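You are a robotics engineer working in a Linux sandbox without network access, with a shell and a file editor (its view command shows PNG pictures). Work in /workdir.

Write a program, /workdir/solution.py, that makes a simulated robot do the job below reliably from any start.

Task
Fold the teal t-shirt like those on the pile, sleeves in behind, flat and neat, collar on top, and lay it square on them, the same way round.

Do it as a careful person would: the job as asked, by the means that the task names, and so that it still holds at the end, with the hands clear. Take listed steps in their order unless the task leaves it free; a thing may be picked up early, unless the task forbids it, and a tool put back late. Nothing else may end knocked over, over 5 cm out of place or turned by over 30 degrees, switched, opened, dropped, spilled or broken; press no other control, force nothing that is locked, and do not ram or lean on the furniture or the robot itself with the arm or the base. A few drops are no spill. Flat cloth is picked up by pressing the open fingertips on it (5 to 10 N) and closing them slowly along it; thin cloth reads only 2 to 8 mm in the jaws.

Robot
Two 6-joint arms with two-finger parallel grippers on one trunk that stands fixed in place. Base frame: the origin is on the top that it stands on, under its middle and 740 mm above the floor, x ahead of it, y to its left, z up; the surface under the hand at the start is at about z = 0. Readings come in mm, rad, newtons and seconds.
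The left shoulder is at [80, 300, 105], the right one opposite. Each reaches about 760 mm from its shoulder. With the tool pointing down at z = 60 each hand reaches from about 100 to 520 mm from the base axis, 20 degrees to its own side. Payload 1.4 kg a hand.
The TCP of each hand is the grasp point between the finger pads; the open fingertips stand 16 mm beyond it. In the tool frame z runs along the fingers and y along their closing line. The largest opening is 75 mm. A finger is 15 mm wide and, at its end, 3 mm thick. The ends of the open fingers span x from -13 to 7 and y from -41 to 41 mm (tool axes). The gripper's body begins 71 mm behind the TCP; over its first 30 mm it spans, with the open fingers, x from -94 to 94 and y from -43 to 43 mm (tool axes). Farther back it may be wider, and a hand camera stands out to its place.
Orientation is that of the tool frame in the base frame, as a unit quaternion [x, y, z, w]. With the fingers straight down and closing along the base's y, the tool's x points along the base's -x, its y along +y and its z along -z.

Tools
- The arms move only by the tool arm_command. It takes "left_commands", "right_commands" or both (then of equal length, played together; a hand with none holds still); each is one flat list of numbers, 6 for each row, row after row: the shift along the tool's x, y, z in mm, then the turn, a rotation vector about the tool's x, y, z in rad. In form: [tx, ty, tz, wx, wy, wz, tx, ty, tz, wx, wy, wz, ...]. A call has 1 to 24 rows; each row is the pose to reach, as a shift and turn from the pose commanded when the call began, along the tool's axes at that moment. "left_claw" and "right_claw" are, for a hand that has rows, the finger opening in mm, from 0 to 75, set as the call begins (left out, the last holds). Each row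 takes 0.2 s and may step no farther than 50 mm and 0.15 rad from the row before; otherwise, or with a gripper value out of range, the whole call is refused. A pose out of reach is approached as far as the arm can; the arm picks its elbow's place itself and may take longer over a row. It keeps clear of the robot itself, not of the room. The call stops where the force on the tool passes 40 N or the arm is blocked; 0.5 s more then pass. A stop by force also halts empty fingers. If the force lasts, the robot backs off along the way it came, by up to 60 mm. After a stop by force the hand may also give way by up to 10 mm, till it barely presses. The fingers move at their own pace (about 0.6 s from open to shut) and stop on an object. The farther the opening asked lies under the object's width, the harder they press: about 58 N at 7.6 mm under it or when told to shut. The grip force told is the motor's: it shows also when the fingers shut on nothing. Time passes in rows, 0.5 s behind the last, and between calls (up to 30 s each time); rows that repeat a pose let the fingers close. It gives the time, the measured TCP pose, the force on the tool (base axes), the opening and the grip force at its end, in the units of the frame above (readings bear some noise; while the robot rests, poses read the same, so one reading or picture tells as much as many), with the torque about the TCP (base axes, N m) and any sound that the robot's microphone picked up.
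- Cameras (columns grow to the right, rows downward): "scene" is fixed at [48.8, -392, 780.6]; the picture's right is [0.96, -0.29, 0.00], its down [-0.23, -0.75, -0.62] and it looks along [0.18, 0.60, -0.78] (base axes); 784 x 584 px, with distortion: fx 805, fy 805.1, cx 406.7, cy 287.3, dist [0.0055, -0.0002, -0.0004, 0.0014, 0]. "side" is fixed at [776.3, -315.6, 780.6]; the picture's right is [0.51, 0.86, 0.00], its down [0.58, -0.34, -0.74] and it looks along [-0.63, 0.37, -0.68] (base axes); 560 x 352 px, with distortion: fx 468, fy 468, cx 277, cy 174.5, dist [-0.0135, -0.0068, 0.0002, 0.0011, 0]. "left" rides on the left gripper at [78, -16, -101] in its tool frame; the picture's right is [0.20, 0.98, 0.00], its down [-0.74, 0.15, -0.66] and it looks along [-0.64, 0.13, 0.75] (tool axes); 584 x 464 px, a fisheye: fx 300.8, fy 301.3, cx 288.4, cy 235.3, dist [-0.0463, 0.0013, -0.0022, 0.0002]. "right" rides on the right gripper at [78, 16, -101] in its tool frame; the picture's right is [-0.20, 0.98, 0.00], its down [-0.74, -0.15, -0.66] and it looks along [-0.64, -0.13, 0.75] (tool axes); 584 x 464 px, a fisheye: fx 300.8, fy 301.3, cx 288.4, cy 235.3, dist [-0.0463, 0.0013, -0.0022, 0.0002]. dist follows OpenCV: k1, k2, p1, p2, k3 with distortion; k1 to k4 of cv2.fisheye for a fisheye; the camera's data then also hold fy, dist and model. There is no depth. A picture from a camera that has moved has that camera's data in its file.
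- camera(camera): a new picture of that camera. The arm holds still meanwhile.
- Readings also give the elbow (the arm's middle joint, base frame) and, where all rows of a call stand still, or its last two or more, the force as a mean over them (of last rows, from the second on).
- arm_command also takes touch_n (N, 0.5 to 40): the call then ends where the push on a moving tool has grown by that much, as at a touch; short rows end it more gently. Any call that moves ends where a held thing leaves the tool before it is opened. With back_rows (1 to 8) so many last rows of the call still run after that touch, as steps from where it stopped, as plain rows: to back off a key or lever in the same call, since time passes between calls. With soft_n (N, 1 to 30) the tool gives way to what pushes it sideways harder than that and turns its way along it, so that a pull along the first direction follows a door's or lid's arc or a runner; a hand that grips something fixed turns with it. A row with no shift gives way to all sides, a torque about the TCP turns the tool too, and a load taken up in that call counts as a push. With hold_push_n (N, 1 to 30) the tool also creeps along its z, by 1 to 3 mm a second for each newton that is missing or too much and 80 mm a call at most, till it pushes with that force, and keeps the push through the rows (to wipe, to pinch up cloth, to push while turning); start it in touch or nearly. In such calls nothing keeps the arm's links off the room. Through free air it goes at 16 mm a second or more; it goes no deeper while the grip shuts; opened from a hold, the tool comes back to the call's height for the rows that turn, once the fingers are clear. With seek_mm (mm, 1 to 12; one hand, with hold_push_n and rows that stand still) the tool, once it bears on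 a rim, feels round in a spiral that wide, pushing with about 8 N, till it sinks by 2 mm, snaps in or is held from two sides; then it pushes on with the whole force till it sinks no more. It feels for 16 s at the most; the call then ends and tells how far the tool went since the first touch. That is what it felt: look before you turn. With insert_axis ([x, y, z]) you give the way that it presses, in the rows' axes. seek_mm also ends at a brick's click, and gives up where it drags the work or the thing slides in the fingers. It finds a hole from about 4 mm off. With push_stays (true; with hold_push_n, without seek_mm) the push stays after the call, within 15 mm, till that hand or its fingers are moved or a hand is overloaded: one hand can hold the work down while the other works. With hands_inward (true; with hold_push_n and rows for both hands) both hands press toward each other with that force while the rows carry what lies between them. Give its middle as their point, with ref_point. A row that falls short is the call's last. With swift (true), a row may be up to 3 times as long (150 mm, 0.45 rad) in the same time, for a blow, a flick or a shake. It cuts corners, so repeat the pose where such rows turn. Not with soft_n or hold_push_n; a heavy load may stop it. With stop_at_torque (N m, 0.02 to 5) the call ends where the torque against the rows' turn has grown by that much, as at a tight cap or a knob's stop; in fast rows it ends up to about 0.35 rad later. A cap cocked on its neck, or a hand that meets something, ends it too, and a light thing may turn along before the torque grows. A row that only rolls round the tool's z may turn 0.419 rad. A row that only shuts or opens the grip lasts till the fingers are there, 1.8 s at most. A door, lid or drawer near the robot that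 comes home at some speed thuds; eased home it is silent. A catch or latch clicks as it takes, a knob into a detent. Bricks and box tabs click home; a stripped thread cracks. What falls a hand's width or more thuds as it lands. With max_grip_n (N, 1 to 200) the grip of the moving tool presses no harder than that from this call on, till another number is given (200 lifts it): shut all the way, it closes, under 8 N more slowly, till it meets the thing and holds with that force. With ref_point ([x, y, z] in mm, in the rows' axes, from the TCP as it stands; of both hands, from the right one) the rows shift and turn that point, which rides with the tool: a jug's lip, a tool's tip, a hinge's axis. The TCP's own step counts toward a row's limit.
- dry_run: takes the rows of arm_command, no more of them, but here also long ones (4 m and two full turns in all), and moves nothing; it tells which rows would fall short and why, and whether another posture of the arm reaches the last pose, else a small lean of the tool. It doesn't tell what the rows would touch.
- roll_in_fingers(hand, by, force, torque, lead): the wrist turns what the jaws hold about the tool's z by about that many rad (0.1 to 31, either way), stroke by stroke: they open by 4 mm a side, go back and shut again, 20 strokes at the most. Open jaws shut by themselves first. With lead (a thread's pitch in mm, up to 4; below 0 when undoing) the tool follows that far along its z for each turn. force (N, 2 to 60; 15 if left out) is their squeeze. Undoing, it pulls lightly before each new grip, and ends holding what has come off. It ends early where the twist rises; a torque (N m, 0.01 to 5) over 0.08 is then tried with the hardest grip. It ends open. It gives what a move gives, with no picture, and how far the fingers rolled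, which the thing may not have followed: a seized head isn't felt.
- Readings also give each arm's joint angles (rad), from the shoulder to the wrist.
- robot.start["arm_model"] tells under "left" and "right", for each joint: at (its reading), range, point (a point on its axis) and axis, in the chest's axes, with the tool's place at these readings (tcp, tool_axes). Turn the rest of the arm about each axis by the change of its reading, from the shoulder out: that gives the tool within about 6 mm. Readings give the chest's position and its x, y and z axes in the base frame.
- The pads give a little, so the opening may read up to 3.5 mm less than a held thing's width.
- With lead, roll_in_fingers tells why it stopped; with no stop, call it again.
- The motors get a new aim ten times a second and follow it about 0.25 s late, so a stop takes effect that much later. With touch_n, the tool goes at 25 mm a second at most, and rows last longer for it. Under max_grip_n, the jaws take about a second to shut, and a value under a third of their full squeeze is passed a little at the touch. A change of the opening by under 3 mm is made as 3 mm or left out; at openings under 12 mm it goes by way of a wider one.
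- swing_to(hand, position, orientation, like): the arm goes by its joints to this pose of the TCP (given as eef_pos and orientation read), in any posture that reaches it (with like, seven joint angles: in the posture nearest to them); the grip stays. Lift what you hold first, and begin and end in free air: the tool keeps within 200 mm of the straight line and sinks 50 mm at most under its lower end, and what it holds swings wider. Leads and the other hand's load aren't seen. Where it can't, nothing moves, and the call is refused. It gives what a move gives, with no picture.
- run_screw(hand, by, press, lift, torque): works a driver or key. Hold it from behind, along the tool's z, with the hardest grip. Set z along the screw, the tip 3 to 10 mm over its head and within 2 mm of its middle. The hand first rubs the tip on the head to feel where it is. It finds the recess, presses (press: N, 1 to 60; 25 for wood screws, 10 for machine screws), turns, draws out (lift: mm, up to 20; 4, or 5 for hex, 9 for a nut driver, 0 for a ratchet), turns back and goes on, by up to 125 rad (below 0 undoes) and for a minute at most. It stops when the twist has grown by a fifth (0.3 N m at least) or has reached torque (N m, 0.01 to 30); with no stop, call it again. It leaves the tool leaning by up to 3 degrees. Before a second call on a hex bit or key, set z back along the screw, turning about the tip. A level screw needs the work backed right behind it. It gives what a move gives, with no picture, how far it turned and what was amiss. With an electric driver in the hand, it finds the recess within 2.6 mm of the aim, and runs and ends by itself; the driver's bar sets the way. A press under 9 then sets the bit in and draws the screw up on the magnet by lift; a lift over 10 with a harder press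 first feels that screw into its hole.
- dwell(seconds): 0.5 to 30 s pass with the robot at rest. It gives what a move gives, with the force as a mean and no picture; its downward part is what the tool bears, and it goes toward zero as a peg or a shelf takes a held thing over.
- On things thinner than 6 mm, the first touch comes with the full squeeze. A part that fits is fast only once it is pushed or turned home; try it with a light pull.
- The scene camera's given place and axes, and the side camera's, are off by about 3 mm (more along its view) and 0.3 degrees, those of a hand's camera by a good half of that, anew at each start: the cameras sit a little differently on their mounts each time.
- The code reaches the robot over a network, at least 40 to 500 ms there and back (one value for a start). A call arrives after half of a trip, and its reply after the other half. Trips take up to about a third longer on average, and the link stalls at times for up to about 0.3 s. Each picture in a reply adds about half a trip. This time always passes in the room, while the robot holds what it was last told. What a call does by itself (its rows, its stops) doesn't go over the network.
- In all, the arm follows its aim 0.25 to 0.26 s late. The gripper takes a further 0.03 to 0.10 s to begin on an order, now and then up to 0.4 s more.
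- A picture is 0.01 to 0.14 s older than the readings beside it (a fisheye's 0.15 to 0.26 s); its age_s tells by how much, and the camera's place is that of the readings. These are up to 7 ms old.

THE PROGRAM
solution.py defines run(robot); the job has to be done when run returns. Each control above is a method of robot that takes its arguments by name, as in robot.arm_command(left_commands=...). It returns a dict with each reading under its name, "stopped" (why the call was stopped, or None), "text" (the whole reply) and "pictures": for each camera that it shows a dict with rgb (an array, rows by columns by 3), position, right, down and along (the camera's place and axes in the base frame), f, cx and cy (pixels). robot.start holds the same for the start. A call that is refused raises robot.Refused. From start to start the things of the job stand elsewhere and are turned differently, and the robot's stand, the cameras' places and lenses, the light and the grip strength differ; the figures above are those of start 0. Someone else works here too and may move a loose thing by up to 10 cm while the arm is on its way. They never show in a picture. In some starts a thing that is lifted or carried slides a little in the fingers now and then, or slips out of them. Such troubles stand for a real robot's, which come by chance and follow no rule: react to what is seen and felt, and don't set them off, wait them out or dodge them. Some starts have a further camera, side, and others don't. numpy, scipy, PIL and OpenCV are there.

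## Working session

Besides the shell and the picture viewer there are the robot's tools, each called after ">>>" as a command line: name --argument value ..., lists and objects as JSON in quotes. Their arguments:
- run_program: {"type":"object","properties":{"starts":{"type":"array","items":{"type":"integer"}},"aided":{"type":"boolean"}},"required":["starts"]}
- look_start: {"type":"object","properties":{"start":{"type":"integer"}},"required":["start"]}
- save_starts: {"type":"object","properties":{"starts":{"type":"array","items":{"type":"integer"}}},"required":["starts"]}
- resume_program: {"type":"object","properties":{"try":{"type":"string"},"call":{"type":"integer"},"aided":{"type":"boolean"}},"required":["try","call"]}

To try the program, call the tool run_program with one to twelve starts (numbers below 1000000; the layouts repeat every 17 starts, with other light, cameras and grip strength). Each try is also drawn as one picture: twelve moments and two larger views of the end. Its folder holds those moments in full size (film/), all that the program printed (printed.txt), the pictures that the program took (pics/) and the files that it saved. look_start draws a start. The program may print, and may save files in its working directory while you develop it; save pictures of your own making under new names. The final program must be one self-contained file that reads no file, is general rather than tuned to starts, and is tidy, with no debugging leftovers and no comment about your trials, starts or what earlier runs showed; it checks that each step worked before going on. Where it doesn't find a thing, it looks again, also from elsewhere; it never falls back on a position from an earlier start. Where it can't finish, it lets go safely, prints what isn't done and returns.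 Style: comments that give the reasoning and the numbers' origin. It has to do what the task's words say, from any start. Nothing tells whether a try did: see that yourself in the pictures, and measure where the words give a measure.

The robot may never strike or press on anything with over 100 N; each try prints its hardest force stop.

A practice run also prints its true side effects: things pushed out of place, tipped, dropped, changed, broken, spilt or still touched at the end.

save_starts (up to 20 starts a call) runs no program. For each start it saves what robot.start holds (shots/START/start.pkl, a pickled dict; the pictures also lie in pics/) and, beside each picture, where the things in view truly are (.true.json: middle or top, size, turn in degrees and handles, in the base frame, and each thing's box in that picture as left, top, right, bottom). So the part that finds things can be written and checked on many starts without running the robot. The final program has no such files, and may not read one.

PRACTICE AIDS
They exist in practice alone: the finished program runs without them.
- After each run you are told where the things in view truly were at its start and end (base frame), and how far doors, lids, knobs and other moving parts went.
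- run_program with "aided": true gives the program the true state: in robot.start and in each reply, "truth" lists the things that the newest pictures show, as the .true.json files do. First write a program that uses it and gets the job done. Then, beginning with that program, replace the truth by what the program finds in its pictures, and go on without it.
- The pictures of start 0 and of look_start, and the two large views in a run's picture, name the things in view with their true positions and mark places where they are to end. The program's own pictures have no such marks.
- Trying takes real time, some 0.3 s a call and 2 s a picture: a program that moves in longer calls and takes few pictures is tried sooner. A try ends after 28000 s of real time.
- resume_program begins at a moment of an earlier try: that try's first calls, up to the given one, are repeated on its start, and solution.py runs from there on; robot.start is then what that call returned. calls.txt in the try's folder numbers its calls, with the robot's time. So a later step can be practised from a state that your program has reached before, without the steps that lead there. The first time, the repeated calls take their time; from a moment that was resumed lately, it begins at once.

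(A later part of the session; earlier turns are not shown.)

```bash
cd /workdir/dev; ls; cat mk.sh; wc -l p*.py; cat p1_base.py
```

```text
base0.py
cal.pkl
cal.py
cal2.py
cam.py
e1.py
e10.py
e11.py
e12.py
e13.py
e14.py
e15.py
e16.py
e17.py
e18.py
e19.py
e2.py
e20.py
e21.py
e22.py
e23.py
e24.py
e25.py
e3.py
e4.py
e5.py
e6.py
e7.py
e8.py
e9.py
err7.pkl
fb.pkl
fit2.py
fit3.py
fitballs.py
kin.py
lay.py
mast.pkl
mk.sh
mock.py
ms.py
off.py
old
old_p1.txt
own.sh
p1_base.py
p2_see.py
p3_cloth.py
p4_job.py
p8_dev.py
ps.py
queue.json
rmock.py
rs.py
sheet.py
sheet_right.png
sheet_scene.png
sheet_side.png
sum.sh
t1.py
t10.py
t11.py
t12.py
t13.py
t14.py
t15.py
t16.py
t17.py
t18.py
t19.py
t2.py
t20.py
t21.py
t22.py
t23.py
t24.py
t25.py
t26.py
t27.py
t3.py
t4.py
t5.py
t6.py
t7.py
t8.py
t9.py
tpl.py
v.png
v1.png
v2.png
# mk.sh NAME: development build with variants from NAME.py; mk.sh final: the clean program
cd /workdir
if [ "$1" = final ]; then cat dev/p[1-7]_*.py | grep -v '#dev' > solution.py; else cat dev/p[1-8]_*.py dev/$1.py > solution.py; fi
python3 -m py_compile solution.py && echo built; date
  357 p1_base.py
  294 p2_see.py
  212 p3_cloth.py
  291 p4_job.py
   31 p8_dev.py
    8 ps.py
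 1193 total
from itertools import islice, product

import cv2
import numpy as np
from scipy.spatial import cKDTree
from scipy.spatial.transform import Rotation

HANDS = ("left", "right")
UP = np.array([0.0, 0.0, 1.0])
TIP = 16.0          # the fingertips stand this far beyond the TCP (robot's data)
rad = np.radians


class GiveUp(Exception):
    """A step failed and can't be put right."""


# ---------------------------------------------------------------- geometry
# A pose is (point between the fingertips, tool axes as columns), in mm in the base frame.
# Most functions also take arrays of vectors or poses.

def rot(w):
    w = np.asarray(w, float)
    return Rotation.from_rotvec(w.reshape(-1, 3)).as_matrix().reshape(w.shape + (3,))


def rotvec(R):
    return Rotation.from_matrix(R.reshape(-1, 3, 3)).as_rotvec().reshape(R.shape[:-1])


def length(v):
    return np.linalg.norm(v, axis=-1)


def unit(v):
    return np.asarray(v, float) / length(v)[..., None]


def heading(yaw):
    return np.stack([np.cos(yaw), np.sin(yaw), np.zeros_like(yaw, float)], -1)


def bearing(v):
    return np.arctan2(v[..., 1], v[..., 0])


def wrap(a):
    return (a + np.pi) % (2 * np.pi) - np.pi


def tool(yaw, pitch=0.0, roll=0.0):
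    """Fingers down with the hand's camera looking along yaw and the jaws closing across it;
    pitch swings the tips forward, roll swings them to the left."""
    return rot([0, 0, yaw]) @ rot([roll, 0, 0]) @ rot([0, -pitch, 0]) @ np.diag([-1.0, 1.0, -1.0])


def between(a, b, t):
    return a[0] + (b[0] - a[0]) * t, a[1] @ rot(t * rotvec(a[1].T @ b[1]))


def raised(pose, z):
    return pose[0] + z * UP, pose[1]


class Frame:
    """A place and heading on the table: u runs towards the collar, v to the left of it."""

    def __init__(self, origin, yaw):
        self.origin = np.array([origin[0], origin[1], 0.0])
        self.yaw = float(wrap(yaw))
        self.u, self.v = heading(self.yaw), heading(self.yaw + np.pi / 2)

    def at(self, u, v, z=0.0):
        return self.origin + u * self.u + v * self.v + z * UP

    def local(self, points):
        d = np.asarray(points, float)[..., :2] - self.origin[:2]
        return np.stack([d @ self.u[:2], d @ self.v[:2]], -1)

    def moved(self, u=0.0, v=0.0, turn=0.0, about=0.0):
        """This frame turned about its point (about, 0), then shifted along its present axes."""
        return Frame(self.at(about + u, v) - about * heading(self.yaw + turn), self.yaw + turn)

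    def __repr__(self):
        return "(%.0f, %.0f, %.1f deg)" % (*self.origin[:2], np.degrees(self.yaw))


# ---------------------------------------------------------------- arms

class Arm:
    """One arm's kinematics, and how its true pose differs from the one that it reads."""

    # The error's parameters: six joint offsets (rad), the sag of joints 2 to 4 (rad per N m)
    # and a shift (mm). Means and spreads are those of a calibration against a known outline.
    ERROR_MEAN = np.array([0, -.02, .02, 0, 0, 0, .0023, -.003, .008, 0, 0, 0])
    ERROR_SPREAD = np.array([.012, .02, .03, .05, .04, .05, .001, .003, .004, 10, 6, 5])
    STIFFNESS = np.array([80, 80, 80, 30, 10, 10]) * 1e3    # N mm per rad, from pressing on the top
    # The arm as balls: link (upper arm, forearm, two of the wrist, hand), place along and across
    # it, radius. Fitted to where dry_run says that the arms would meet, to about 15 mm.
    BALLS = np.array([[0, 77, -7, 46], [0, 174, 4, 36], [0, 257, 18, 52], [1, 50, 40, 52], [1, 128, 36, 29],
                      [1, 186, 36, 29], [1, 267, -4, 43], [2, 68, 82, 28], [3, -17, -16, 26], [3, 37, -4, 26],
                      [4, -3, -15, 12], [4, -3, -63, 20], [4, -65, -125, 26], [4, 15, -130, 18], [4, 85, -130, 18]])

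    def __init__(self, name, start):
        model = start["arm_model"][name]
        self.name, self.side = name, 1 if name == "left" else -1
        self.used = [i for i, a in enumerate(model["axis"]) if length(a) > 0.5]
        chest = np.array(start["chest position"])
        self.q0 = np.array(model["at"])[self.used]
        self.limits = np.array(model["range"])[self.used]
        self.points = np.array(model["point"])[self.used] + chest
        self.axes = unit(np.array(model["axis"])[self.used])
        self.R0 = Rotation.from_matrix(np.array(model["tool_axes"]).T).as_matrix()
        self.tip0 = np.array(model["tcp"]) + chest + TIP * self.R0[:, 2]
        self.base = self.points[0] * [1, 1, 0]
        # the axes of the last two joints meet in the wrist point, which stays in the arm's plane
        wrist = self.points[5] + self.axes[5] * ((self.points[4] - self.points[5]) @ self.axes[5])
        self.wrist = self.R0.T @ (wrist - self.tip0)
        self.links = length(np.diff([*self.points[1:4], wrist], axis=0))
        self.shoulder = complex(np.hypot(*(self.points[1] - self.base)[:2]), self.points[1][2])
        self.zero = 0.0
        self.zero = self.q0 - self.solve((self.tip0, self.R0))
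        self.error = self.ERROR_MEAN.copy()
        self.park = self.base + [230, self.side * 20, 150], tool(self.side * 0.09, 0.25)     # out of the way
        self.read(start)
        self.aim = self.reading         # the commanded pose, as the motors count

    def read(self, reply):
        R = Rotation.from_quat(reply[self.name + "_orientation"]).as_matrix()
        self.reading = (np.array(reply[self.name + "_eef_pos"]) + TIP * R[:, 2], R)
        self.q = np.array(reply[self.name + "_joint angles"])[self.used]
        self.gap = reply[self.name + "_finger_gap"]
        self.force = np.array(reply[self.name + "_force"])

    def forward(self, q):
        """Tip, tool axes, and each joint's point and axis at these angles."""
        R, t = np.tile(np.eye(3), q.shape[:-1] + (1, 1)), 0.0
        points, axes = [], []
        for i in range(6):
            points.append(R @ self.points[i] + t)
            axes.append(R @ self.axes[i])
            R = R @ rot(self.axes[i] * (q[..., i, None] - self.q0[i]))
            t = points[i] - R @ self.points[i]
        return R @ self.tip0 + t, R @ self.R0, np.stack(points, -2), np.stack(axes, -2)

    def solve(self, pose):
        """Joint angles for a pose, with the elbow up. Places in the arm's plane are complex
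        numbers, reach + i height."""
        tip, R = pose
        wrist = tip + R @ self.wrist
        azimuth = bearing(wrist - self.base)
        out, normal = heading(azimuth), heading(azimuth + np.pi / 2)
        z = R[..., 2]
        hand = np.exp(1j * np.arctan2(z[..., 2], (z * out).sum(-1)))
        upper, fore, last = self.links
        joint = ((wrist - self.base) * out).sum(-1) + 1j * wrist[..., 2] - last * hand
        d = joint - self.shoulder
        bend = np.arccos(np.clip((abs(d) ** 2 - upper ** 2 - fore ** 2) / (2 * upper * fore), -1, 1))
        rise = np.angle(d) + np.angle(upper + fore * np.exp(1j * bend))
        hinge = out * -hand.imag[..., None] + UP * hand.real[..., None]      # the fifth joint's axis
        q = np.stack([-azimuth, -rise, bend, rise - bend - np.angle(hand),
                      np.arcsin(np.clip((z * normal).sum(-1), -1, 1)),
                      np.arctan2(-(hinge * R[..., 1]).sum(-1), -(hinge * R[..., 0]).sum(-1))], -1)
        q[..., [0, 4, 5]] *= self.side      # the right arm is the left one's mirror image
        return q + self.zero

    def error_map(self, q):
        """The linear map from the error's parameters to the hand's (shift at the origin, turn)."""
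        tip, _, points, axes = self.forward(q)
        p, a = np.moveaxis(points, -2, 0), np.moveaxis(axes, -2, 0)
        # rough masses (kg) of upper arm, forearm, wrist and gripper, for the joints' loads
        links = [((p[1] + p[2]) / 2, 1.4, 1), ((p[2] + p[3]) / 2, 1.0, 2), (p[4], 0.5, 3), ((p[5] + tip) / 2, 0.8, 5)]
        load = np.stack([sum(m * (np.cross(c - p[j], -9.8e-3 * UP) * a[j]).sum(-1) for c, m, on in links if on >= j)
                         for j in (1, 2, 3)], -1)
        screws = np.concatenate([np.cross(points, axes), axes], -1).swapaxes(-1, -2)
        shift = np.broadcast_to(np.eye(6)[:, :3], screws.shape[:-1] + (3,))
        return np.concatenate([screws, screws[..., 1:4] * load[..., None, :], shift], -1)

    def corrected(self, pose, q, sign=1):
        """A read pose made true (sign 1), or a true one as the motors would read it (-1)."""
        e = sign * self.error_map(q) @ self.error
        return pose[0] + e[..., :3] + np.cross(e[..., 3:], pose[0]), rot(e[..., 3:]) @ pose[1]

    @property
    def pose(self):
        return self.corrected(self.reading, self.q)

    def for_motors(self, pose):
        return self.corrected(pose, self.solve(pose), -1)

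    def reaches(self, pose):
        """Whether the true pose can be taken with every joint 5 degrees from its end, and the
        elbow bent by 35 degrees: nearer to straight, the arm follows its aim badly."""
        q = self.solve((pose[0] - self.error[9:], pose[1])) - self.error[:6]
        margin = rad(np.array([5, 5, 5, 5, 5, 5]))
        inside = (q > self.limits[:, 0] + margin) & (q < self.limits[:, 1] - margin)
        return inside.all(-1) & (q[..., 2] - self.zero[2] > rad(35))

    def leaned(self, points, plain):
        """The tool axes for a way, each leaning away from the arm's foot as little as its reach
        needs; the leans; and whether all is in reach. Plain may hold several sets of axes."""
        leans = rad(np.arange(0, 61, 6))
        hinge = unit(np.cross(points - self.base, UP))
        tried = rot(hinge[:, None] * leans[:, None]) @ plain[..., None, :, :]
        good = self.reaches((points[:, None], tried))
        need = leans[good.argmax(-1)]
        way = np.r_[0, np.cumsum(length(np.diff(points, axis=0)))]
        lean = (need[..., None, :] - abs(way - way[:, None]) * rad(0.25)).max(-1)     # a degree in 4 mm at most
        return rot(hinge * lean[..., None]) @ plain, lean, good.any(-1).all(-1)

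    def eased(self, pose):
        return pose[0], self.leaned(pose[0][None], pose[1][None])[0][0]

    def balls(self, aim):
        """The middles of the arm's balls at an aim: as the motors count, and as they truly lie."""
        q = self.solve(aim)
        tip, R, points, axes = self.forward(q)
        joints = [points[..., 1, :], points[..., 2, :], points[..., 3, :], tip + R @ self.wrist]
        links = [(a, unit(b - a), np.cross(unit(b - a), axes[..., 1, :])) for a, b in zip(joints, joints[1:])]
        links += [(joints[3], R[..., 2], links[2][2]), (tip, R[..., 0], R[..., 2])]
        read = np.stack([links[k][0] + x * links[k][1] + y * links[k][2] for k, x, y, _ in self.BALLS], -2)
        e = (self.error_map(q) @ self.error)[..., None, :]
        off = e[..., :3] + np.cross(e[..., 3:], read)
        return np.stack([read, read + off * np.minimum(self.BALLS[:, :1] + 1, 3) / 3], -3)

    def free(self, balls):
        """The least gap from balls to the mast, which leans back by 0.3 above its foot, from the
        gripper's body to that foot, and from the hand to the arm's own foot and upper arm."""
        x, y, z = np.moveaxis(balls, -1, 0)
        mast = np.hypot(x + 0.3 * np.maximum(z - 80, 0), y) - self.BALLS[:, 3] - 35
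        foot = length(balls[..., 11:13, :].mean(-2, keepdims=True) - 47 * UP) - 120     # fitted like the balls
        own = [length(balls[..., -5:, :] - p) - self.BALLS[-5:, 3] - 65
               for p in (self.base + 45 * UP, self.points[1], balls[..., :1, :], balls[..., 1:2, :])]
        return np.concatenate([mast, foot, *own], -1).min((-1, -2))

    def pressing(self, pose, newtons):
        """The aim that makes the soft joints press straight down while the hand is at that pose."""
        tip, R = self.for_motors(pose)
        _, _, points, axes = self.forward(self.solve((tip, R)))
        J = np.cross(axes, tip - points)
        dq = J @ (-newtons * UP) / self.STIFFNESS
        return tip + dq @ J, rot(dq @ axes) @ R


def apart(a, b):
    """The least gap between both arms' balls."""
    radii = Arm.BALLS[:, 3]
    return (length(a[..., :, None, :] - b[..., None, :, :]) - radii[:, None] - radii).min((-1, -2, -3))


class Robot:
    """Moves the hands through true poses; keeps track of what the arms were told."""

    def __init__(self, robot):
        self.robot = robot
        self.arms = {h: Arm(h, robot.start) for h in HANDS}
        # how far each fixed camera is shifted and turned from where it is said to be
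        self.mounts = {c: np.zeros(6) for c in robot.start["pictures"] if c not in HANDS}
        self.reply = robot.start

    def commands(self, aims):
        call = {}
        for h, rows in aims.items():
            tip, R = self.arms[h].aim
            call[h + "_commands"] = [float(x) for p, Q in rows
                                     for x in (*(R.T @ (p - TIP * Q[:, 2] - tip + TIP * R[:, 2])), *rotvec(R.T @ Q))]
        return call

    def play(self, aims, claws=None, **options):
        """Run rows of aims (as the motors count). True if all were run to their end."""
        for first in range(0, len(next(iter(aims.values()))), 24):
            part = {h: rows[first:first + 24] for h, rows in aims.items()}
            jaws = {h + "_claw": float(claws[h]) for h in part if claws and h in claws and first == 0}
            self.reply = self.robot.arm_command(**self.commands(part), **jaws, **options)
            whole = not self.reply["stopped"] and "out of reach" not in self.reply["text"]
            for h, arm in self.arms.items():
                arm.read(self.reply)
                if h in part:
                    arm.aim = part[h][-1] if whole else arm.reading
            if not whole:
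                note("cut short:", self.reply["stopped"], [l for l in self.reply["text"].split("\n") if "reach" in l])  #dev
                return False
        return True

    def rows(self, ways, step):
        """Straight rows through each hand's true waypoints, the hands keeping in step."""
        aims = {h: [self.arms[h].aim] + [self.arms[h].for_motors(pose) for pose in way] for h, way in ways.items()}
        rows = {h: [] for h in ways}
        for k in range(len(next(iter(ways.values())))):
            legs = {h: aims[h][k:k + 2] for h in ways}
            n = max(int(np.ceil(max(length(b[0] - a[0]) / step, length(rotvec(a[1].T @ b[1])) / 0.14, 1e-3)))
                    for a, b in legs.values())
            for h, (a, b) in legs.items():
                rows[h] += [between(a, b, (i + 1) / n) for i in range(n)]
        return rows

    def move(self, ways, step=40.0, claws=None, rest=0, **options):
        rows = self.rows(ways, step)
        return self.play({h: r + r[-1:] * rest for h, r in rows.items()}, claws, **options)

    def hold(self, hands, claws):
        return self.play({h: [self.arms[h].aim] for h in hands}, claws)

    def sweep(self, legs):
        """Rows that take each hand by its joints from one aim to another: in reach throughout."""
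        ends = {h: [self.arms[h].solve(aim) for aim in leg] for h, leg in legs.items()}
        ways = {h: self.arms[h].forward(np.linspace(*ends[h], 41))[:2] for h in legs}
        n = int(max(max(length(np.diff(tips - TIP * R[..., 2], axis=0)).max() / 47,
                        length(rotvec(R[1:] @ R[:-1].swapaxes(1, 2))).max() / 0.14)
                    for tips, R in ways.values()) * 40) + 1
        return {h: list(zip(*self.arms[h].forward(np.linspace(*ends[h], n + 1)[1:-1])[:2])) + [legs[h][1]]
                if n > 1 else [legs[h][1]] for h in legs}

    def room(self, rows):
        """The least gap that rows leave between the arms, to the mast, and over cloth and pile."""
        balls = []
        for h, arm in self.arms.items():
            tips, turns = zip(*rows.get(h, [arm.aim]))
            balls.append(arm.balls((np.array(tips), np.array(turns))))
        low = min(min(p[2] for p, _ in way) - min(way[0][0][2], way[-1][0][2], 90) + 15 for way in rows.values())
        return min(apart(*balls).min(), low, *(arm.free(b).min() for arm, b in zip(self.arms.values(), balls)))

    def travel(self, goals, claws=None):
        """Take empty hands to true poses, straight or with one or both first drawing back."""
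        now = {h: self.arms[h].aim for h in goals}
        aims = {h: self.arms[h].for_motors(pose) for h, pose in goals.items()}
        back = {h: self.arms[h].for_motors(self.arms[h].park) for h in goals}
        high = {h: self.arms[h].eased(raised(between(now[h], aims[h], 0.5), 70)) for h in goals}
        vias = [[], [high], *([{**now, h: back[h]}, {**aims, h: back[h]}] for h in goals), [back]]
        if not all(self.arms[h].reaches(high[h]) for h in goals):
            del vias[1]
        best = (-np.inf, None)
        for via in vias:
            stops = [now, *via, aims]
            legs = [self.sweep({h: (a[h], b[h]) for h in goals}) for a, b in zip(stops, stops[1:])]
            rows = {h: [row for leg in legs for row in leg[h]] for h in goals}
            gap = self.room(rows)
            if gap > best[0]:
                best = (gap, rows)
            if gap > min(15, self.room({h: [aims[h]] for h in goals}) - 2, self.room({h: [now[h]] for h in goals}) - 2):
                break
        whole = self.play(best[1], claws)
        self.settle(goals)
        return whole

    def settle(self, hands):
        """In free air a lasting gap between aim and reading is sag or lost count: take it over."""
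        for h in hands:
            arm = self.arms[h]
            arm.aim = between(arm.aim, arm.reading, 0.5)

    def look(self, camera):
        reply = self.robot.camera(camera=camera)
        self.seen = reply.get("truth")  #dev
        view = View(reply["pictures"][camera], self.arms.get(camera))
        view.own += self.mounts.get(camera, 0)
        return view
```

```bash
cd /workdir/dev; cat p2_see.py
```

```text
# ---------------------------------------------------------------- seeing

class View:
    """A picture, sorted into teal cloth, yellow cloth and bare top, with its camera."""

    def __init__(self, picture, arm=None):
        self.picture, self.arm = picture, arm
        self.place = np.array(picture["position"], float)
        self.axes = np.array([picture[k] for k in ("right", "down", "along")], float)
        self.error_map = arm.error_map(arm.q) if arm else None
        self.own = np.zeros(6)      # this picture's own shift and turn, beyond its arm's error
        r, g, b = cv2.split(cv2.GaussianBlur(picture["rgb"].astype(np.float32), (0, 0), 0.8))
        total = r + g + b + 30      # the 30 keeps the grain of dark parts from counting as colour
        # Shares of the brightness hold under shadows and exposure. Green less red: teal 0.1 to
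        # 0.3, the top -0.08 to -0.2, the robot near 0. Green less blue: yellow over 0.2.
        self.green, self.warm, self.bright = (g - r) / total, (g - b) / total, total
        self.teal = (self.green > 0.06) & (self.warm > -0.05) & (total > 95)
        self.yellow = (self.warm + self.green > 0.125) & (self.green < 0.02) & (total > 150)
        self.bare = (self.green < -0.055) & (self.warm + self.green < 0.07) & (total > 110)

    def camera(self):
        """The camera's true place and axes."""
        e = self.own.copy()
        if self.arm:
            a = self.error_map @ self.arm.error
            e += np.r_[a[:3] + np.cross(a[3:], self.place), a[3:]]
        return self.place + e[:3], self.axes @ rot(e[3:]).T

    def lens(self, x, y, z):
        """Directions in the camera's axes to pixels."""
        p = self.picture
        k = p.get("dist", np.zeros(5))
        if p.get("model") == "fisheye":
            r = np.hypot(x, y)
            t = np.arctan2(r, z)
            s = t * (1 + t**2 * (k[0] + t**2 * (k[1] + t**2 * (k[2] + t**2 * k[3])))) / np.maximum(r, 1e-9)
            a, b, seen = x * s, y * s, t < 1.04      # the lens's circle ends at about 61 degrees
        else:
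            x, y = x / np.maximum(z, 1e-3), y / np.maximum(z, 1e-3)
            r = np.minimum(x * x + y * y, 2.0)
            s = 1 + r * (k[0] + r * (k[1] + r * k[4]))
            a = x * s + 2 * k[2] * x * y + k[3] * (r + 2 * x * x)
            b = y * s + 2 * k[3] * x * y + k[2] * (r + 2 * y * y)
            seen = r < 2.0
        return np.where(seen, p["f"] * a + p["cx"], -9), np.where(seen, p.get("fy", p["f"]) * b + p["cy"], -9)

    def rays(self, pixels):
        """Pixels to unit directions in the camera's axes."""
        p = self.picture
        K = np.array([[p["f"], 0, p["cx"]], [0, p.get("fy", p["f"]), p["cy"]], [0, 0, 1.0]])
        if len(pixels) == 0:
            return np.zeros((0, 3))
        undo = cv2.fisheye.undistortPoints if p.get("model") == "fisheye" else cv2.undistortPoints
        flat = undo(np.asarray(pixels, float)[:, None], K, np.asarray(p.get("dist", np.zeros(5)), float))[:, 0]
        d = np.c_[flat, np.ones(len(flat))]
        return d / np.linalg.norm(d, axis=1)[:, None]

    def sample(self, image, points):
        """The image's values where these points of the room appear; 0 outside the picture."""
        place, axes = self.camera()
        x, y = self.lens(*np.moveaxis((points - place) @ axes.T, -1, 0))
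        return cv2.remap(image.astype(np.float32), x.astype(np.float32), y.astype(np.float32), cv2.INTER_LINEAR)

    def rim(self, colour):
        """Rays, in the camera's axes, to where that cloth ends against what it lies on (not where
        it is hidden). The loose bound lies halfway between cloth and top, in the blur's middle."""
        def near(mask, size):
            return cv2.dilate(mask.astype(np.uint8), np.ones((size, size), np.uint8)) > 0
        if colour == "teal":
            loose, under = self.green > 0.02, self.bare | self.yellow
        else:
            loose, under = (self.warm + self.green > 0.09) & (self.green < 0.02), self.bare
        core = cv2.morphologyEx(getattr(self, colour).astype(np.uint8), cv2.MORPH_OPEN, np.ones((3, 3), np.uint8))
        rows, columns = np.nonzero(loose & near(~loose, 3) & near(core, 5) & near(under, 7))
        rays = self.rays(np.c_[columns, rows])
        return rays[(rays @ self.camera()[1])[:, 2] < -0.35]     # flatter rays are too unsure


def on_level(eyes, rays, z):
    """Where rays from these eyes meet the level z."""
    return eyes + rays * ((z - eyes[..., 2]) / np.minimum(rays[:, 2], -1e-3))[:, None]


def grid(frame, u, v, z, cell):
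    """Points of a level patch: rows go along u, columns along v."""
    a, b = np.meshgrid(np.arange(*u, cell), np.arange(*v, cell), indexing="ij")
    return frame.origin + a[..., None] * frame.u + b[..., None] * frame.v + z * UP


def vote(views, points, colour):
    """For each point +1 where the views show that colour, -1 for another, 0 where none sees it.
    A view counts the more, the more steeply it looks down on the point."""
    total, weight = 0.0, 1e-3
    for view in views:
        d = points - view.camera()[0]
        steep = (d[..., 2] ** 2 / (d ** 2).sum(-1)) ** 2
        known = view.sample(view.teal | view.yellow | view.bare, points) * steep
        total = total + 2 * view.sample(getattr(view, colour), points) * steep - known
        weight = weight + known
    return total / weight


class Outline:
    """The outline of a piece of cloth. Its corners go round clockwise; each is a row of u, v, the
    rim's height there, and the spreads by which it may lie elsewhere along u and v."""

    def __init__(self, colour, corners):
        self.colour, self.corners = colour, np.array(corners, float)
        sides = np.roll(self.corners[:, :2], -1, 0) - self.corners[:, :2]
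        counts = length(sides).astype(int) + 1
        side = np.repeat(np.arange(len(sides)), counts)
        t = np.concatenate([np.arange(n) / n for n in counts])[:, None]
        one = np.eye(len(sides))
        self.shares = one[side] * (1 - t) + np.roll(one, -1, 0)[side] * t      # of each corner in each point
        self.points = self.shares @ self.corners[:, :3]
        self.normals = unit(sides)[side, ::-1] * [-1, 1]
        self.tree = cKDTree(self.points[:, :2])

    @classmethod
    def of_halves(cls, colour, left, right):
        """Both halves are given as if on the left, from the bottom to the top."""
        return cls(colour, [(u, -v, *rest) for u, v, *rest in right[::-1] if v] + left)

    def stiff(self):
        return Outline(self.colour, self.corners * [1, 1, 1, 0, 0])

    def offsets(self, local):
        """How far outside the outline points lie, their plain distance, and its nearest points."""
        distance, i = self.tree.query(local)
        return ((local - self.points[i, :2]) * self.normals[i]).sum(1), distance, i

    def find(self, views, yaws):
        """The rough frame, among these headings, in which the outline best covers its colour, and
        how well: 1 where all inside shows that colour."""
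        cell, u, v = 8.0, (-300, 1000), (-1000, 1000)
        points = grid(Frame((0, 0), 0), u, v, self.corners[:, 2].mean(), cell)
        seen = vote(views, points, self.colour).astype(np.float32)
        middle = self.points[:, :2].mean(0)
        corners = self.corners[:, :2] - middle
        half = int(length(corners).max() / cell) + 2
        best = (-np.inf, None)
        for yaw in yaws:
            turned = corners @ rot([0, 0, yaw])[:2, :2].T / cell + half
            shape = np.zeros((2 * half + 1,) * 2, np.float32)
            cv2.fillPoly(shape, [np.round(turned[:, ::-1] * 16).astype(np.int32)], 1.0, shift=4)
            _, score, _, (j, i) = cv2.minMaxLoc(cv2.matchTemplate(seen, shape, cv2.TM_CCORR))
            if score > best[0]:
                centre = Frame((u[0] + (i + half) * cell, v[0] + (j + half) * cell), yaw)
                best = (score, Frame(centre.at(*-middle), yaw), score / shape.sum())
        return best[1:]

    def fit(self, views, frame):
        """Draw the frame and the loose corners onto the rim that the views show."""
        rays = [view.rim(self.colour) @ view.camera()[1] for view in views]
        rays = [r[::len(r) // 600 + 1] for r in rays]
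        eyes = np.repeat([view.camera()[0] for view in views], [len(r) for r in rays], 0)
        rays = np.vstack(rays)
        loose = self.corners[:, 3:] > 0
        middle = self.points[:, 0].mean()
        stiffness = np.r_[1e-3, 1e-3, 10, self.corners[:, 3:][loose] ** -2.0]
        outline, z = self, self.corners[:, 2].mean()
        for tolerance in (30, 30, 20, 15, 10, 7, 5, 5):
            local = frame.local(on_level(eyes, rays, z))
            miss, distance, i = outline.offsets(local)
            n, z = outline.normals[i], outline.points[i, 2]
            J = np.c_[n, (local[:, 0] - middle) * n[:, 1] - local[:, 1] * n[:, 0],
                      (outline.shares[i, :, None] * n[:, None])[:, loose]]
            # neighbouring points err alike, so each is given 15 mm; far ones belong to other things
            weight = 1 / 15 ** 2 / (1 + (distance / tolerance) ** 2) ** 2
            off = np.r_[0, 0, 0, (outline.corners - self.corners)[:, :2][loose]]
            step = np.linalg.solve(J.T @ (J * weight[:, None]) + np.diag(stiffness),
                                   J.T @ (weight * miss) - stiffness * off)
            frame = frame.moved(*step[:3], about=middle)
            corners = outline.corners.copy()
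            corners[:, :2][loose] += step[3:]
            outline = Outline(self.colour, corners)
        return Sighting(frame, outline, miss[distance < 120])


class Sighting:
    """An outline where it was seen, and how far outside it the rim's points lie."""

    def __init__(self, frame, outline, misses):
        self.frame, self.outline, self.misses = frame, outline, misses
        self.match = float(np.sum(abs(misses) < 8) / max(len(misses), 100))     # few points prove little

    def loose_corners(self, side):
        """The u and v of the lower and upper end of a folded side (1 left, -1 right)."""
        c = self.outline.corners
        c = c[(c[:, 4] > 0) & (c[:, 1] * side > 0), :2]
        return c[np.argsort(c[:, 0])]

    def axis(self):
        """The frame midway between two folded sides."""
        low, high = (self.loose_corners(1) + self.loose_corners(-1)) / 2
        slope = (high[1] - low[1]) / (high[0] - low[0])
        return self.frame.moved(0, low[1] - slope * low[0], np.arctan(slope))

    def shift(self, other):
        """The farthest that a corner lies from where another frame would have it."""
        return max(length(self.frame.at(u, v) - other.at(u, v)) for u, v in self.outline.corners[:, :2])


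# Outlines in mm, measured in pictures. The shirt's start at the middle of its hem.
CLOTH_Z = 4.0       # the height of the spread shirt's rim
SPREAD = [(u, v, CLOTH_Z, 0, 0) for u, v in         # hem corner, armpit, sleeve's end, shoulder seam
          [(0, 166), (261, 167), (246, 203), (336, 260), (397, 162)]]
COLLAR = [(u, v, CLOTH_Z, 0, 0) for u, v in [(436, 64), (448, 54), (439, 44), (434, 24), (433, 0)]]
FOLDED = [(0, 69, 13, 0, 10), (424, 87, 13, 0, 10)]     # a side that is folded under: a roll, seen at 13 mm
# The top shirt of the pile, from its middle: bottom fold, side, shoulder, collar.
PILE_HALF = [(u, v, 27, 0, 0) for u, v in [(-113, 0), (-111, 45), (-105, 81), (-93, 87), (-30, 90), (78, 92),
                                           (89, 89), (99, 62), (109, 51), (102, 38), (98, 15), (97, 0)]]
PILE = Outline.of_halves("yellow", PILE_HALF, PILE_HALF)
PILE_SIZE = np.array([229.0, 189.0])
PILE_TOP = 42.0
# The folded shirt on the pile, from the pile's middle. Its four corners may lie anywhere near.
PACKET_HALF = [(-113, 78, 58, 20, 20), (92, 90, 55, 10, 20)] + [(u - 329, v, 58, 0, 0) for u, v, *_ in COLLAR]
PACKET = Outline.of_halves("teal", PACKET_HALF, PACKET_HALF)


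def shirt_outline(folded=()):
    """The shirt with these sides folded under."""
    return Outline.of_halves("teal", *((FOLDED if side in folded else SPREAD) + COLLAR for side in (1, -1)))


def calibrate(views, arms, frame):
    """Fit the shirt's frame, both arms' errors and each picture's own small error together, so
    that the rims in all pictures fall on the outline. Gives the frame."""
    shirt = shirt_outline()
    rims = [v.rim("teal") for v in views]
    rims = [r[::len(r) // 250 + 1] for r in rims]
    first = {h: 3 + 12 * i for i, h in enumerate(HANDS)}
    size = 27 + 6 * len(views)
    # a fixed camera is good to 3 mm and 0.3 degrees (robot's data); a hand's adds its joints' play
    own = [[1.5] * 3 + [.007] * 3 if v.arm else [3.0] * 3 + [.005] * 3 for v in views]
    spread = np.r_[1e3, 1e3, 10, Arm.ERROR_SPREAD, Arm.ERROR_SPREAD, np.ravel(own)]
    for tolerance in (30, 30, 20, 15, 10, 7, 5, 4, 3, 3, 3, 3):
        off = np.r_[0, 0, 0, np.ravel([arms[h].error - Arm.ERROR_MEAN for h in HANDS]),
                    np.ravel([v.own for v in views])]
        H, g = np.diag(spread ** -2.0), -off / spread ** 2
        for k, (view, rays) in enumerate(zip(views, rims)):
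            if len(rays) < 20:
                continue
            eye, axes = view.camera()
            points = on_level(eye, rays @ axes, CLOTH_Z)
            miss, distance, i = shirt.offsets(frame.local(points))
            n, d = shirt.normals[i] @ [frame.u, frame.v], points - eye
            pull = n - np.outer((n * d).sum(1) / d[:, 2], UP)   # the miss's change as the ray shifts
            J = np.zeros((len(miss), size))
            J[:, :2], J[:, 2] = -n[:, :2], -np.cross(points - frame.origin, n)[:, 2]
            J[:, 27 + 6 * k:33 + 6 * k] = np.c_[pull, np.cross(d, pull)]
            if view.arm:
                at = first[view.arm.name]
                J[:, at:at + 12] = np.c_[pull, np.cross(points, pull)] @ view.error_map
            # neighbouring rim points err alike: each is given 5 mm, more where the ray lies flat
            weight = 1 / (25 * (pull ** 2).sum(1)) / (1 + (distance / tolerance) ** 2) ** 2
            H, g = H + J.T @ (J * weight[:, None]), g - J.T @ (weight * miss)
        step = np.linalg.solve(H, g)
        frame = Frame(frame.origin[:2] + step[:2], frame.yaw + step[2])
        for h in HANDS:
            arms[h].error = arms[h].error + step[first[h]:first[h] + 12]
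        for k, view in enumerate(views):
            view.own = view.own + step[27 + 6 * k:33 + 6 * k]
    return frame


def look_pose(arm, azimuth, reach, z, spin=0.0, pitch=0.0):
    """A pose by its bearing from the arm's foot (degrees, towards the other arm) and distance."""
    yaw = -arm.side * rad(azimuth)
    return arm.base + reach * heading(yaw) + z * UP, tool(yaw - arm.side * rad(spin), rad(pitch))


def vantage(arm, points, lowest=130):
    """The pose from which a hand's camera looks most steeply down on all these points. The camera
    sits at (78, -16 on the left hand, -117) from the fingertips; it sees from 1 degree before the
    tool's axis up to the shut fingers, and 45 degrees to each side."""
    toward = bearing(points.mean(0) - arm.base)
    reach, aside, z, lean, spin = (a.ravel() for a in np.meshgrid(
        np.arange(150, 560, 30), rad(np.arange(-24, 25, 8)), lowest + np.arange(0, 100, 30),
        rad(np.arange(0, 37, 9)), rad(np.arange(-90, 91, 30))))
    out = heading(toward + aside)
    tips = arm.base + reach[:, None] * out + z[:, None] * UP
    R = rot(lean[:, None] * np.cross(out, UP)) @ rot((toward + aside + spin)[:, None] * UP) @ tool(0.0)
    eye = np.array([78, -16 * arm.side, -117])
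    rays = points - (tips + R @ eye)[:, None]
    x, y, ahead = np.moveaxis(rays @ R, -1, 0)
    beside, behind = eye[1] - eye[0] * y / np.minimum(x, -1), eye[2] - eye[0] * ahead / np.minimum(x, -1)
    seen = (x < -0.02 * ahead) & (abs(y) < ahead) & ((behind > 15) | (abs(beside) > 20 - 0.8 * behind) & (behind > -50))
    score = (seen * (1 - unit(rays)[..., 2])).mean(1) - 0.02 * abs(spin)
    order = np.argsort(-score * arm.reaches((tips, R)))[:200]
    best = order[np.argmax(arm.free(arm.balls((tips[order], R[order]))) > 20)]
    return tips[best], R[best]
```

```bash
cd /workdir/dev; cat p3_cloth.py
```

```text
# ---------------------------------------------------------------- planning

def dense(corners, step):
    """Points along a polygonal way; its first three coordinates measure the step."""
    corners = np.array(corners, float)
    legs = [np.linspace(a, b, int(length((b - a)[:3]) / step) + 2)[1:] for a, b in zip(corners, corners[1:])]
    return np.vstack([corners[:1], *legs])


def hover(pose):
    """The pose from which a hand comes down to this one: 55 mm back, partly along its fingers."""
    return pose[0] - 35 * pose[1][..., 2] + 20 * UP, pose[1]


class Way:
    """One hand's poses from a pinch to its letting go (the last two draw it out), and how
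    awkward they are."""

    def __init__(self, arm, points, axes, cost):
        self.arm, self.name, self.poses, self.cost = arm, arm.name, list(zip(points, axes)), cost


# A side is folded under like this. Both hands pinch the line where the fold is to run, and lift
# it till the side hangs free, going towards the shirt's middle so that the rest is not dragged.
# They then come down outwards, so that the side trails and the body comes to lie over it.
# Rows: the hem hand's way outwards and its height, the same for the shoulder hand (which has the
# sleeve's length to lift), and the share made so far of any shift of the whole shirt.
SIDE_START = [(0, 3, 0, 3, 0), (0, 28, 0, 28, 0)]
SIDE_END = [(-55, 34, -60, 42, 0.1), (-20, 20, -20, 22, 0.95), (0, 8, 0, 8, 1)]
FIRST_SIDE = SIDE_START + [(-145, 118, -195, 172, 0), (-130, 100, -172, 148, 0)] + SIDE_END
SECOND_SIDE = SIDE_START + [(-135, 105, -175, 150, 0), (-125, 88, -160, 125, 0)] + SIDE_END
# The hem hand's and the shoulder hand's pinch (u, v). They leave the strip as wide as the pile at
# the shoulders and narrower below, so that both sides meet under its middle and are gripped there.
SIDE_PINCHES = np.array([(50.0, 74.5), (385.0, 87.5)])
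SIDE_OPENING = 40


def side_tracks(profile, frame, side, goal, pinches):
    """Both hands' tracks and turns for folding one side under while the shirt moves to the goal."""
    hem, shoulder = (frame.at(u, side * v) for u, v in pinches)
    middle, half, out = (hem + shoulder) / 2, (shoulder - hem) / 2, side * frame.v
    shift, turn = goal.at(*frame.local(middle)) - middle, wrap(goal.yaw - frame.yaw)
    far = length(shift) + abs(turn) * 200 + 1e-3
    way = dense([(s, share * far, z, s0, z0) for s0, z0, s, z, share in profile], 28)
    s, share, z, s0, z0 = way.T[..., None] / np.array([1, far, 1, 1, 1])[:, None, None]
    # the hem hand closes in as the other rises above it: the cloth between them can't stretch
    span = np.sqrt((2 * length(half)) ** 2 - (s - s0) ** 2 - (z - z0) ** 2)
    turns = share * turn * UP
    tracks = [middle + share * shift + (rot(turns) @ p[..., None])[..., 0]
              for p in (s0 * out + z0 * UP + half - span * unit(half), s * out + z * UP + half)]
    tracks = [np.vstack([t, t[-1] + 15 * UP, t[-1] + 55 * UP]) for t in tracks]
    return tracks, bearing(half), np.vstack([turns, turns[-1], turns[-1]])


def side_ways(arm, points, line, turns):
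    """The ways in which a hand can pinch at the first point, with the jaws closing across the
    line, and then follow the points while it makes these turns. Upright and square is best."""
    options = [(line + flip + rad(skew), rad(pitch), 2 * abs(skew) + pitch ** 2 / (50 if pitch > 0 else 20))
               for flip in (0, np.pi) for skew in (0, -10, 10, -20, 20) for pitch in (-20, -10, 0, 10, 20, 28, 36, 44)]
    grips = np.array([tool(yaw, pitch) for yaw, pitch, _ in options])
    costs = np.array([o[2] for o in options])
    fit = arm.reaches((points[0], grips)) & arm.reaches(hover((points[0], grips)))
    if not fit.any():
        return []
    axes, lean, whole = arm.leaned(points, rot(turns) @ grips[fit][:, None])
    axes[:, 0] = grips[fit]
    aims = arm.for_motors((points[::2], axes[:, ::2]))
    balls = arm.balls(aims)
    twist = abs(arm.solve(aims)[..., 5]).max(-1)
    costs = costs[fit] + np.degrees(lean[:, 0] + lean[:, -1] / 2 + lean.max(-1) / 4 + twist / 20)
    good = whole & (arm.free(balls).min(-1) > 10)
    return [(Way(arm, points, a, c), b) for a, b, c in zip(axes[good], balls[good], costs[good])]


def side_folds(arms, profile, frame, side, goal, pinches=SIDE_PINCHES, gap=30):
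    """Pairs of ways for a side fold that keep the arms apart, the least awkward first."""
    tracks, line, turns = side_tracks(profile, frame, side, goal, pinches)
    both = []
    for hands in (HANDS, HANDS[::-1]):
        first = side_ways(arms[hands[0]], tracks[0], line, turns)
        second = side_ways(arms[hands[1]], tracks[1], line, turns) if first else []
        both += [(a, b) for a in first for b in second]
    for (a, a_balls), (b, b_balls) in sorted(both, key=lambda pair: pair[0][0].cost + pair[1][0].cost):
        if apart(a_balls[0], b_balls[0]) > gap and apart(a_balls, b_balls).min() > gap:
            yield a, b


class Carry:
    """The last fold and the way to the pile, in one. One hand pinches the strip across its middle
    and lifts it, so that both halves hang down back to back. It sets the shoulders down on the
    pile's collar end and comes down towards the other end, so the hem half ends underneath."""

    PINCH_U = 206       # a little below the middle, so that the hem ends well inside the packet
    OPENING = 75        # a wide pinch gathers the folded sides too, and they stiffen the crease
    HANG = 448 - PINCH_U - (OPENING - 8) / 2    # the collar's tips hang this far under the fingertips
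    HIGH = PILE_TOP + HANG + 28
    # Stations of the lift (z, the hand's roll about the crease in degrees) and, from the pile's
    # middle, of the laying (u, z, roll): over its collar end, touching it, and down at its other
    # end, where the fold bulges 20 mm beyond the fingertips.
    LIFT = [(5, 0), (30, 0), (100, 0), (HANG - 15, 0), (HIGH, 0)]
    LAY = [(115, HIGH, 0), (111, PILE_TOP + HANG - 12, 0), (21, PILE_TOP + 117, 20),
           (-70, PILE_TOP + 34, 40), (-90, PILE_TOP + 20, 40)]
    # The jaws close exactly along the strip, else the halves would hang askew. That leaves the
    # hand's two ways round, and its pitch to either side.
    PITCHES = np.tile(np.arange(-30, 31, 6), 2)
    GRIPS = np.array([tool(yaw, pitch) for yaw, pitch in zip(rad(np.repeat([-90, 90], 11)), rad(PITCHES))])
    # Where it has to, the hand takes another roll, and at a high price tilts the crease.
    ROLLS, TILTS = (a.ravel() for a in np.meshgrid(np.arange(-20, 81, 10), [0, -5, 5, -10, 10, -20, 20]))
    LEANS = rot(-rad(ROLLS)[:, None] * [0, 1, 0]) @ rot(rad(TILTS)[:, None] * [1, 0, 0])

    def __init__(self, arm, pile):
        self.arm = arm
        self.points = [pile.at(u, 0, z) for u, z, _ in self.LAY]
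        every = np.arange(len(self.GRIPS))
        self.axes, costs = zip(*(self.stances(p, pile.yaw, roll, every) for p, (_, _, roll) in zip(self.points, self.LAY)))
        self.costs = sum(costs) * 0.6

    def stances(self, point, yaw, roll, grips):
        """For these grips, the best tool axes at this point and their price."""
        tried = rot(yaw * UP) @ self.LEANS @ self.GRIPS[grips, None]
        good = self.arm.reaches((point, tried))
        if good.any():
            good[good] = self.arm.free(self.arm.balls((point, tried[good]))) > 12
        price = np.where(good, self.TILTS ** 2 / 4 + (self.ROLLS - roll) ** 2 / 300, np.inf)
        return tried[np.arange(len(tried)), price.argmin(1)], price.min(1)

    def pinches(self, strips):
        """For each strip and grip the tool axes at the pinch, and the price without the lift's."""
        points = np.array([strip.at(self.PINCH_U, 0, self.LIFT[0][0]) for strip in strips])[:, None]
        axes = rot(np.array([strip.yaw * UP for strip in strips]))[:, None] @ self.GRIPS
        fit = self.arm.reaches((points, axes)) & self.arm.reaches(hover((points, axes)))
        return axes, np.where(fit, self.costs + self.PITCHES ** 2 / 12, np.inf)

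    def ways(self, strip):
        """The ways from the strip to the pile, the least awkward first."""
        arm, ((first,), (costs,)) = self.arm, self.pinches([strip])
        grips = np.argsort(costs)[:min(np.isfinite(costs).sum(), 8)]
        if len(grips) == 0:
            return
        points = [strip.at(self.PINCH_U, 0, z) for z, _ in self.LIFT]
        axes, prices = zip(*(self.stances(p, strip.yaw, roll, grips) for p, (_, roll) in zip(points[2:], self.LIFT[2:])))
        stations = np.stack([first[grips], first[grips], *axes, *(a[grips] for a in self.axes)], 1)
        costs = costs[grips] + sum(prices) * 0.6
        track = dense(np.c_[points + self.points, np.arange(stations.shape[1])], 30)
        k = np.minimum(track[:, 3].astype(int), stations.shape[1] - 2)
        for i in np.argsort(costs)[:np.isfinite(costs).sum()]:
            A = stations[i]
            turns = (track[:, 3] - k)[:, None] * rotvec(A[k].swapaxes(1, 2) @ A[k + 1])
            R, _, whole = arm.leaned(track[:, :3], A[k] @ rot(turns))
            # The pads grip 3 mm off the tool's axis (robot's data) and some 22 mm above the
            # fingertips. That point is to be over the strip's middle, also with a pitched hand.
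            aside = [3, 0, 0] + A[0].T @ (22 * A[0][:, 2] * [1, 1, 0])
            tips, back = track[:, :3] + R @ aside, -R[-1, :, 2]
            out = [arm.eased((tips[-1] + d, R[-1])) for d in (20 * back, 45 * back + 20 * UP)]
            poses = np.vstack([tips, [p for p, _ in out]]), np.concatenate([R, [Q for _, Q in out]])
            smooth = abs(np.diff(arm.solve(poses), axis=0)).max() < 0.7
            if whole and smooth and arm.reaches(poses).all() and arm.free(arm.balls(poses)).min() > 5:
                way = Way(arm, *poses, costs[i])
                way.grip = grips[i]
                way.lifted, way.over = (int(np.argmax(track[:, 3] > len(points) - j - 1e-6)) + 1 for j in (1, 0))
                way.info = [(round(np.degrees(np.arctan2(M[0, 2], M[2, 2])) * -1), round(np.degrees(np.arcsin(-M[1, 2])))) for M in [rot(-(strip.yaw if j < len(points) else bearing(self.points[0] - self.points[-1])) * UP) @ A[j] @ self.GRIPS[grips[i]].T for j in range(2, len(A))]]  #dev
                yield way


def has_room(frame, side, pile, arms):
    """Whether the shirt, with that side folded, would lie clear of the pile and the robot."""
    rim = shirt_outline([side]).points[::15, :2]
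    points = frame.origin + rim @ [frame.u, frame.v]
    # the mast's foot has a radius of 50 mm; an arm's foot is a plate of 70 by 190 mm
    boxes = [(pile.local(points), PILE_SIZE / 2, 30), (points[:, :2], 0, 65)]
    boxes += [((points - arm.base)[:, :2], [35, 95], 15) for arm in arms.values()]
    return all(length(np.maximum(abs(p) - half, 0)).min() > gap for p, half, gap in boxes)


def first_fold(arms, frame, pile, carry):
    """Which side to fold first and where the shirt is to lie after it. Only this fold can move
    the shirt (a later drag would undo it), so it has to bring it where the other two steps are
    within reach. The shirt is drawn towards the folded side, and as little as need be."""
    options = []
    for side, out, along, turn in product((-1, 1), range(0, 181, 30), (0, 30, 60), range(-35, 36, 5)):
        # no pinch may go inwards, nor mostly along the fold: cloth can only be pulled
        if out + 10 >= 190 * rad(abs(turn)) and along <= out / 2:
            options.append((0.08 * out + 0.2 * along + turn ** 2 / 40 + abs(turn) / 5, side,
                            frame.moved(along, side * out, rad(turn), about=217)))
    # the strip ends up within 3 degrees of where it is meant to; the carry must bear that
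    strips = [goal.moved(turn=rad(error), about=217) for _, _, goal in options for error in (-3, 3)]
    hopes = carry.pinches(strips)[1].min(1).reshape(-1, 2).mean(1)

    def prices(cost, side, goal, hope):
        """The option's price as it is looked into. A rebate for each check passed ends the search
        at a good option; proving it the best would take long."""
        yield cost + hope
        if cost > 0 and not has_room(goal, side, pile, arms):
            yield np.inf
        way = next(carry.ways(goal), None)
        cost += max(way.cost, hope) - 4 if way else np.inf
        for fold in ((SECOND_SIDE, goal, -side, goal), (FIRST_SIDE, frame, side, goal)):
            yield cost
            plan = next(side_folds(arms, *fold, gap=35), None)
            cost += (plan[0].cost + plan[1].cost) / 8 - 4 if plan else np.inf
        yield cost

    searches = [prices(*option, hope) for option, hope in zip(options, hopes)]
    costs = np.array([next(search) for search in searches])
    while np.isfinite(costs.min()):
        best = costs.argmin()
        costs[best] = next(searches[best], -1)
        if costs[best] < 0:
            return options[best][1:]
    raise GiveUp("the arms can't reach both the shirt and the pile as the folds need")
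```

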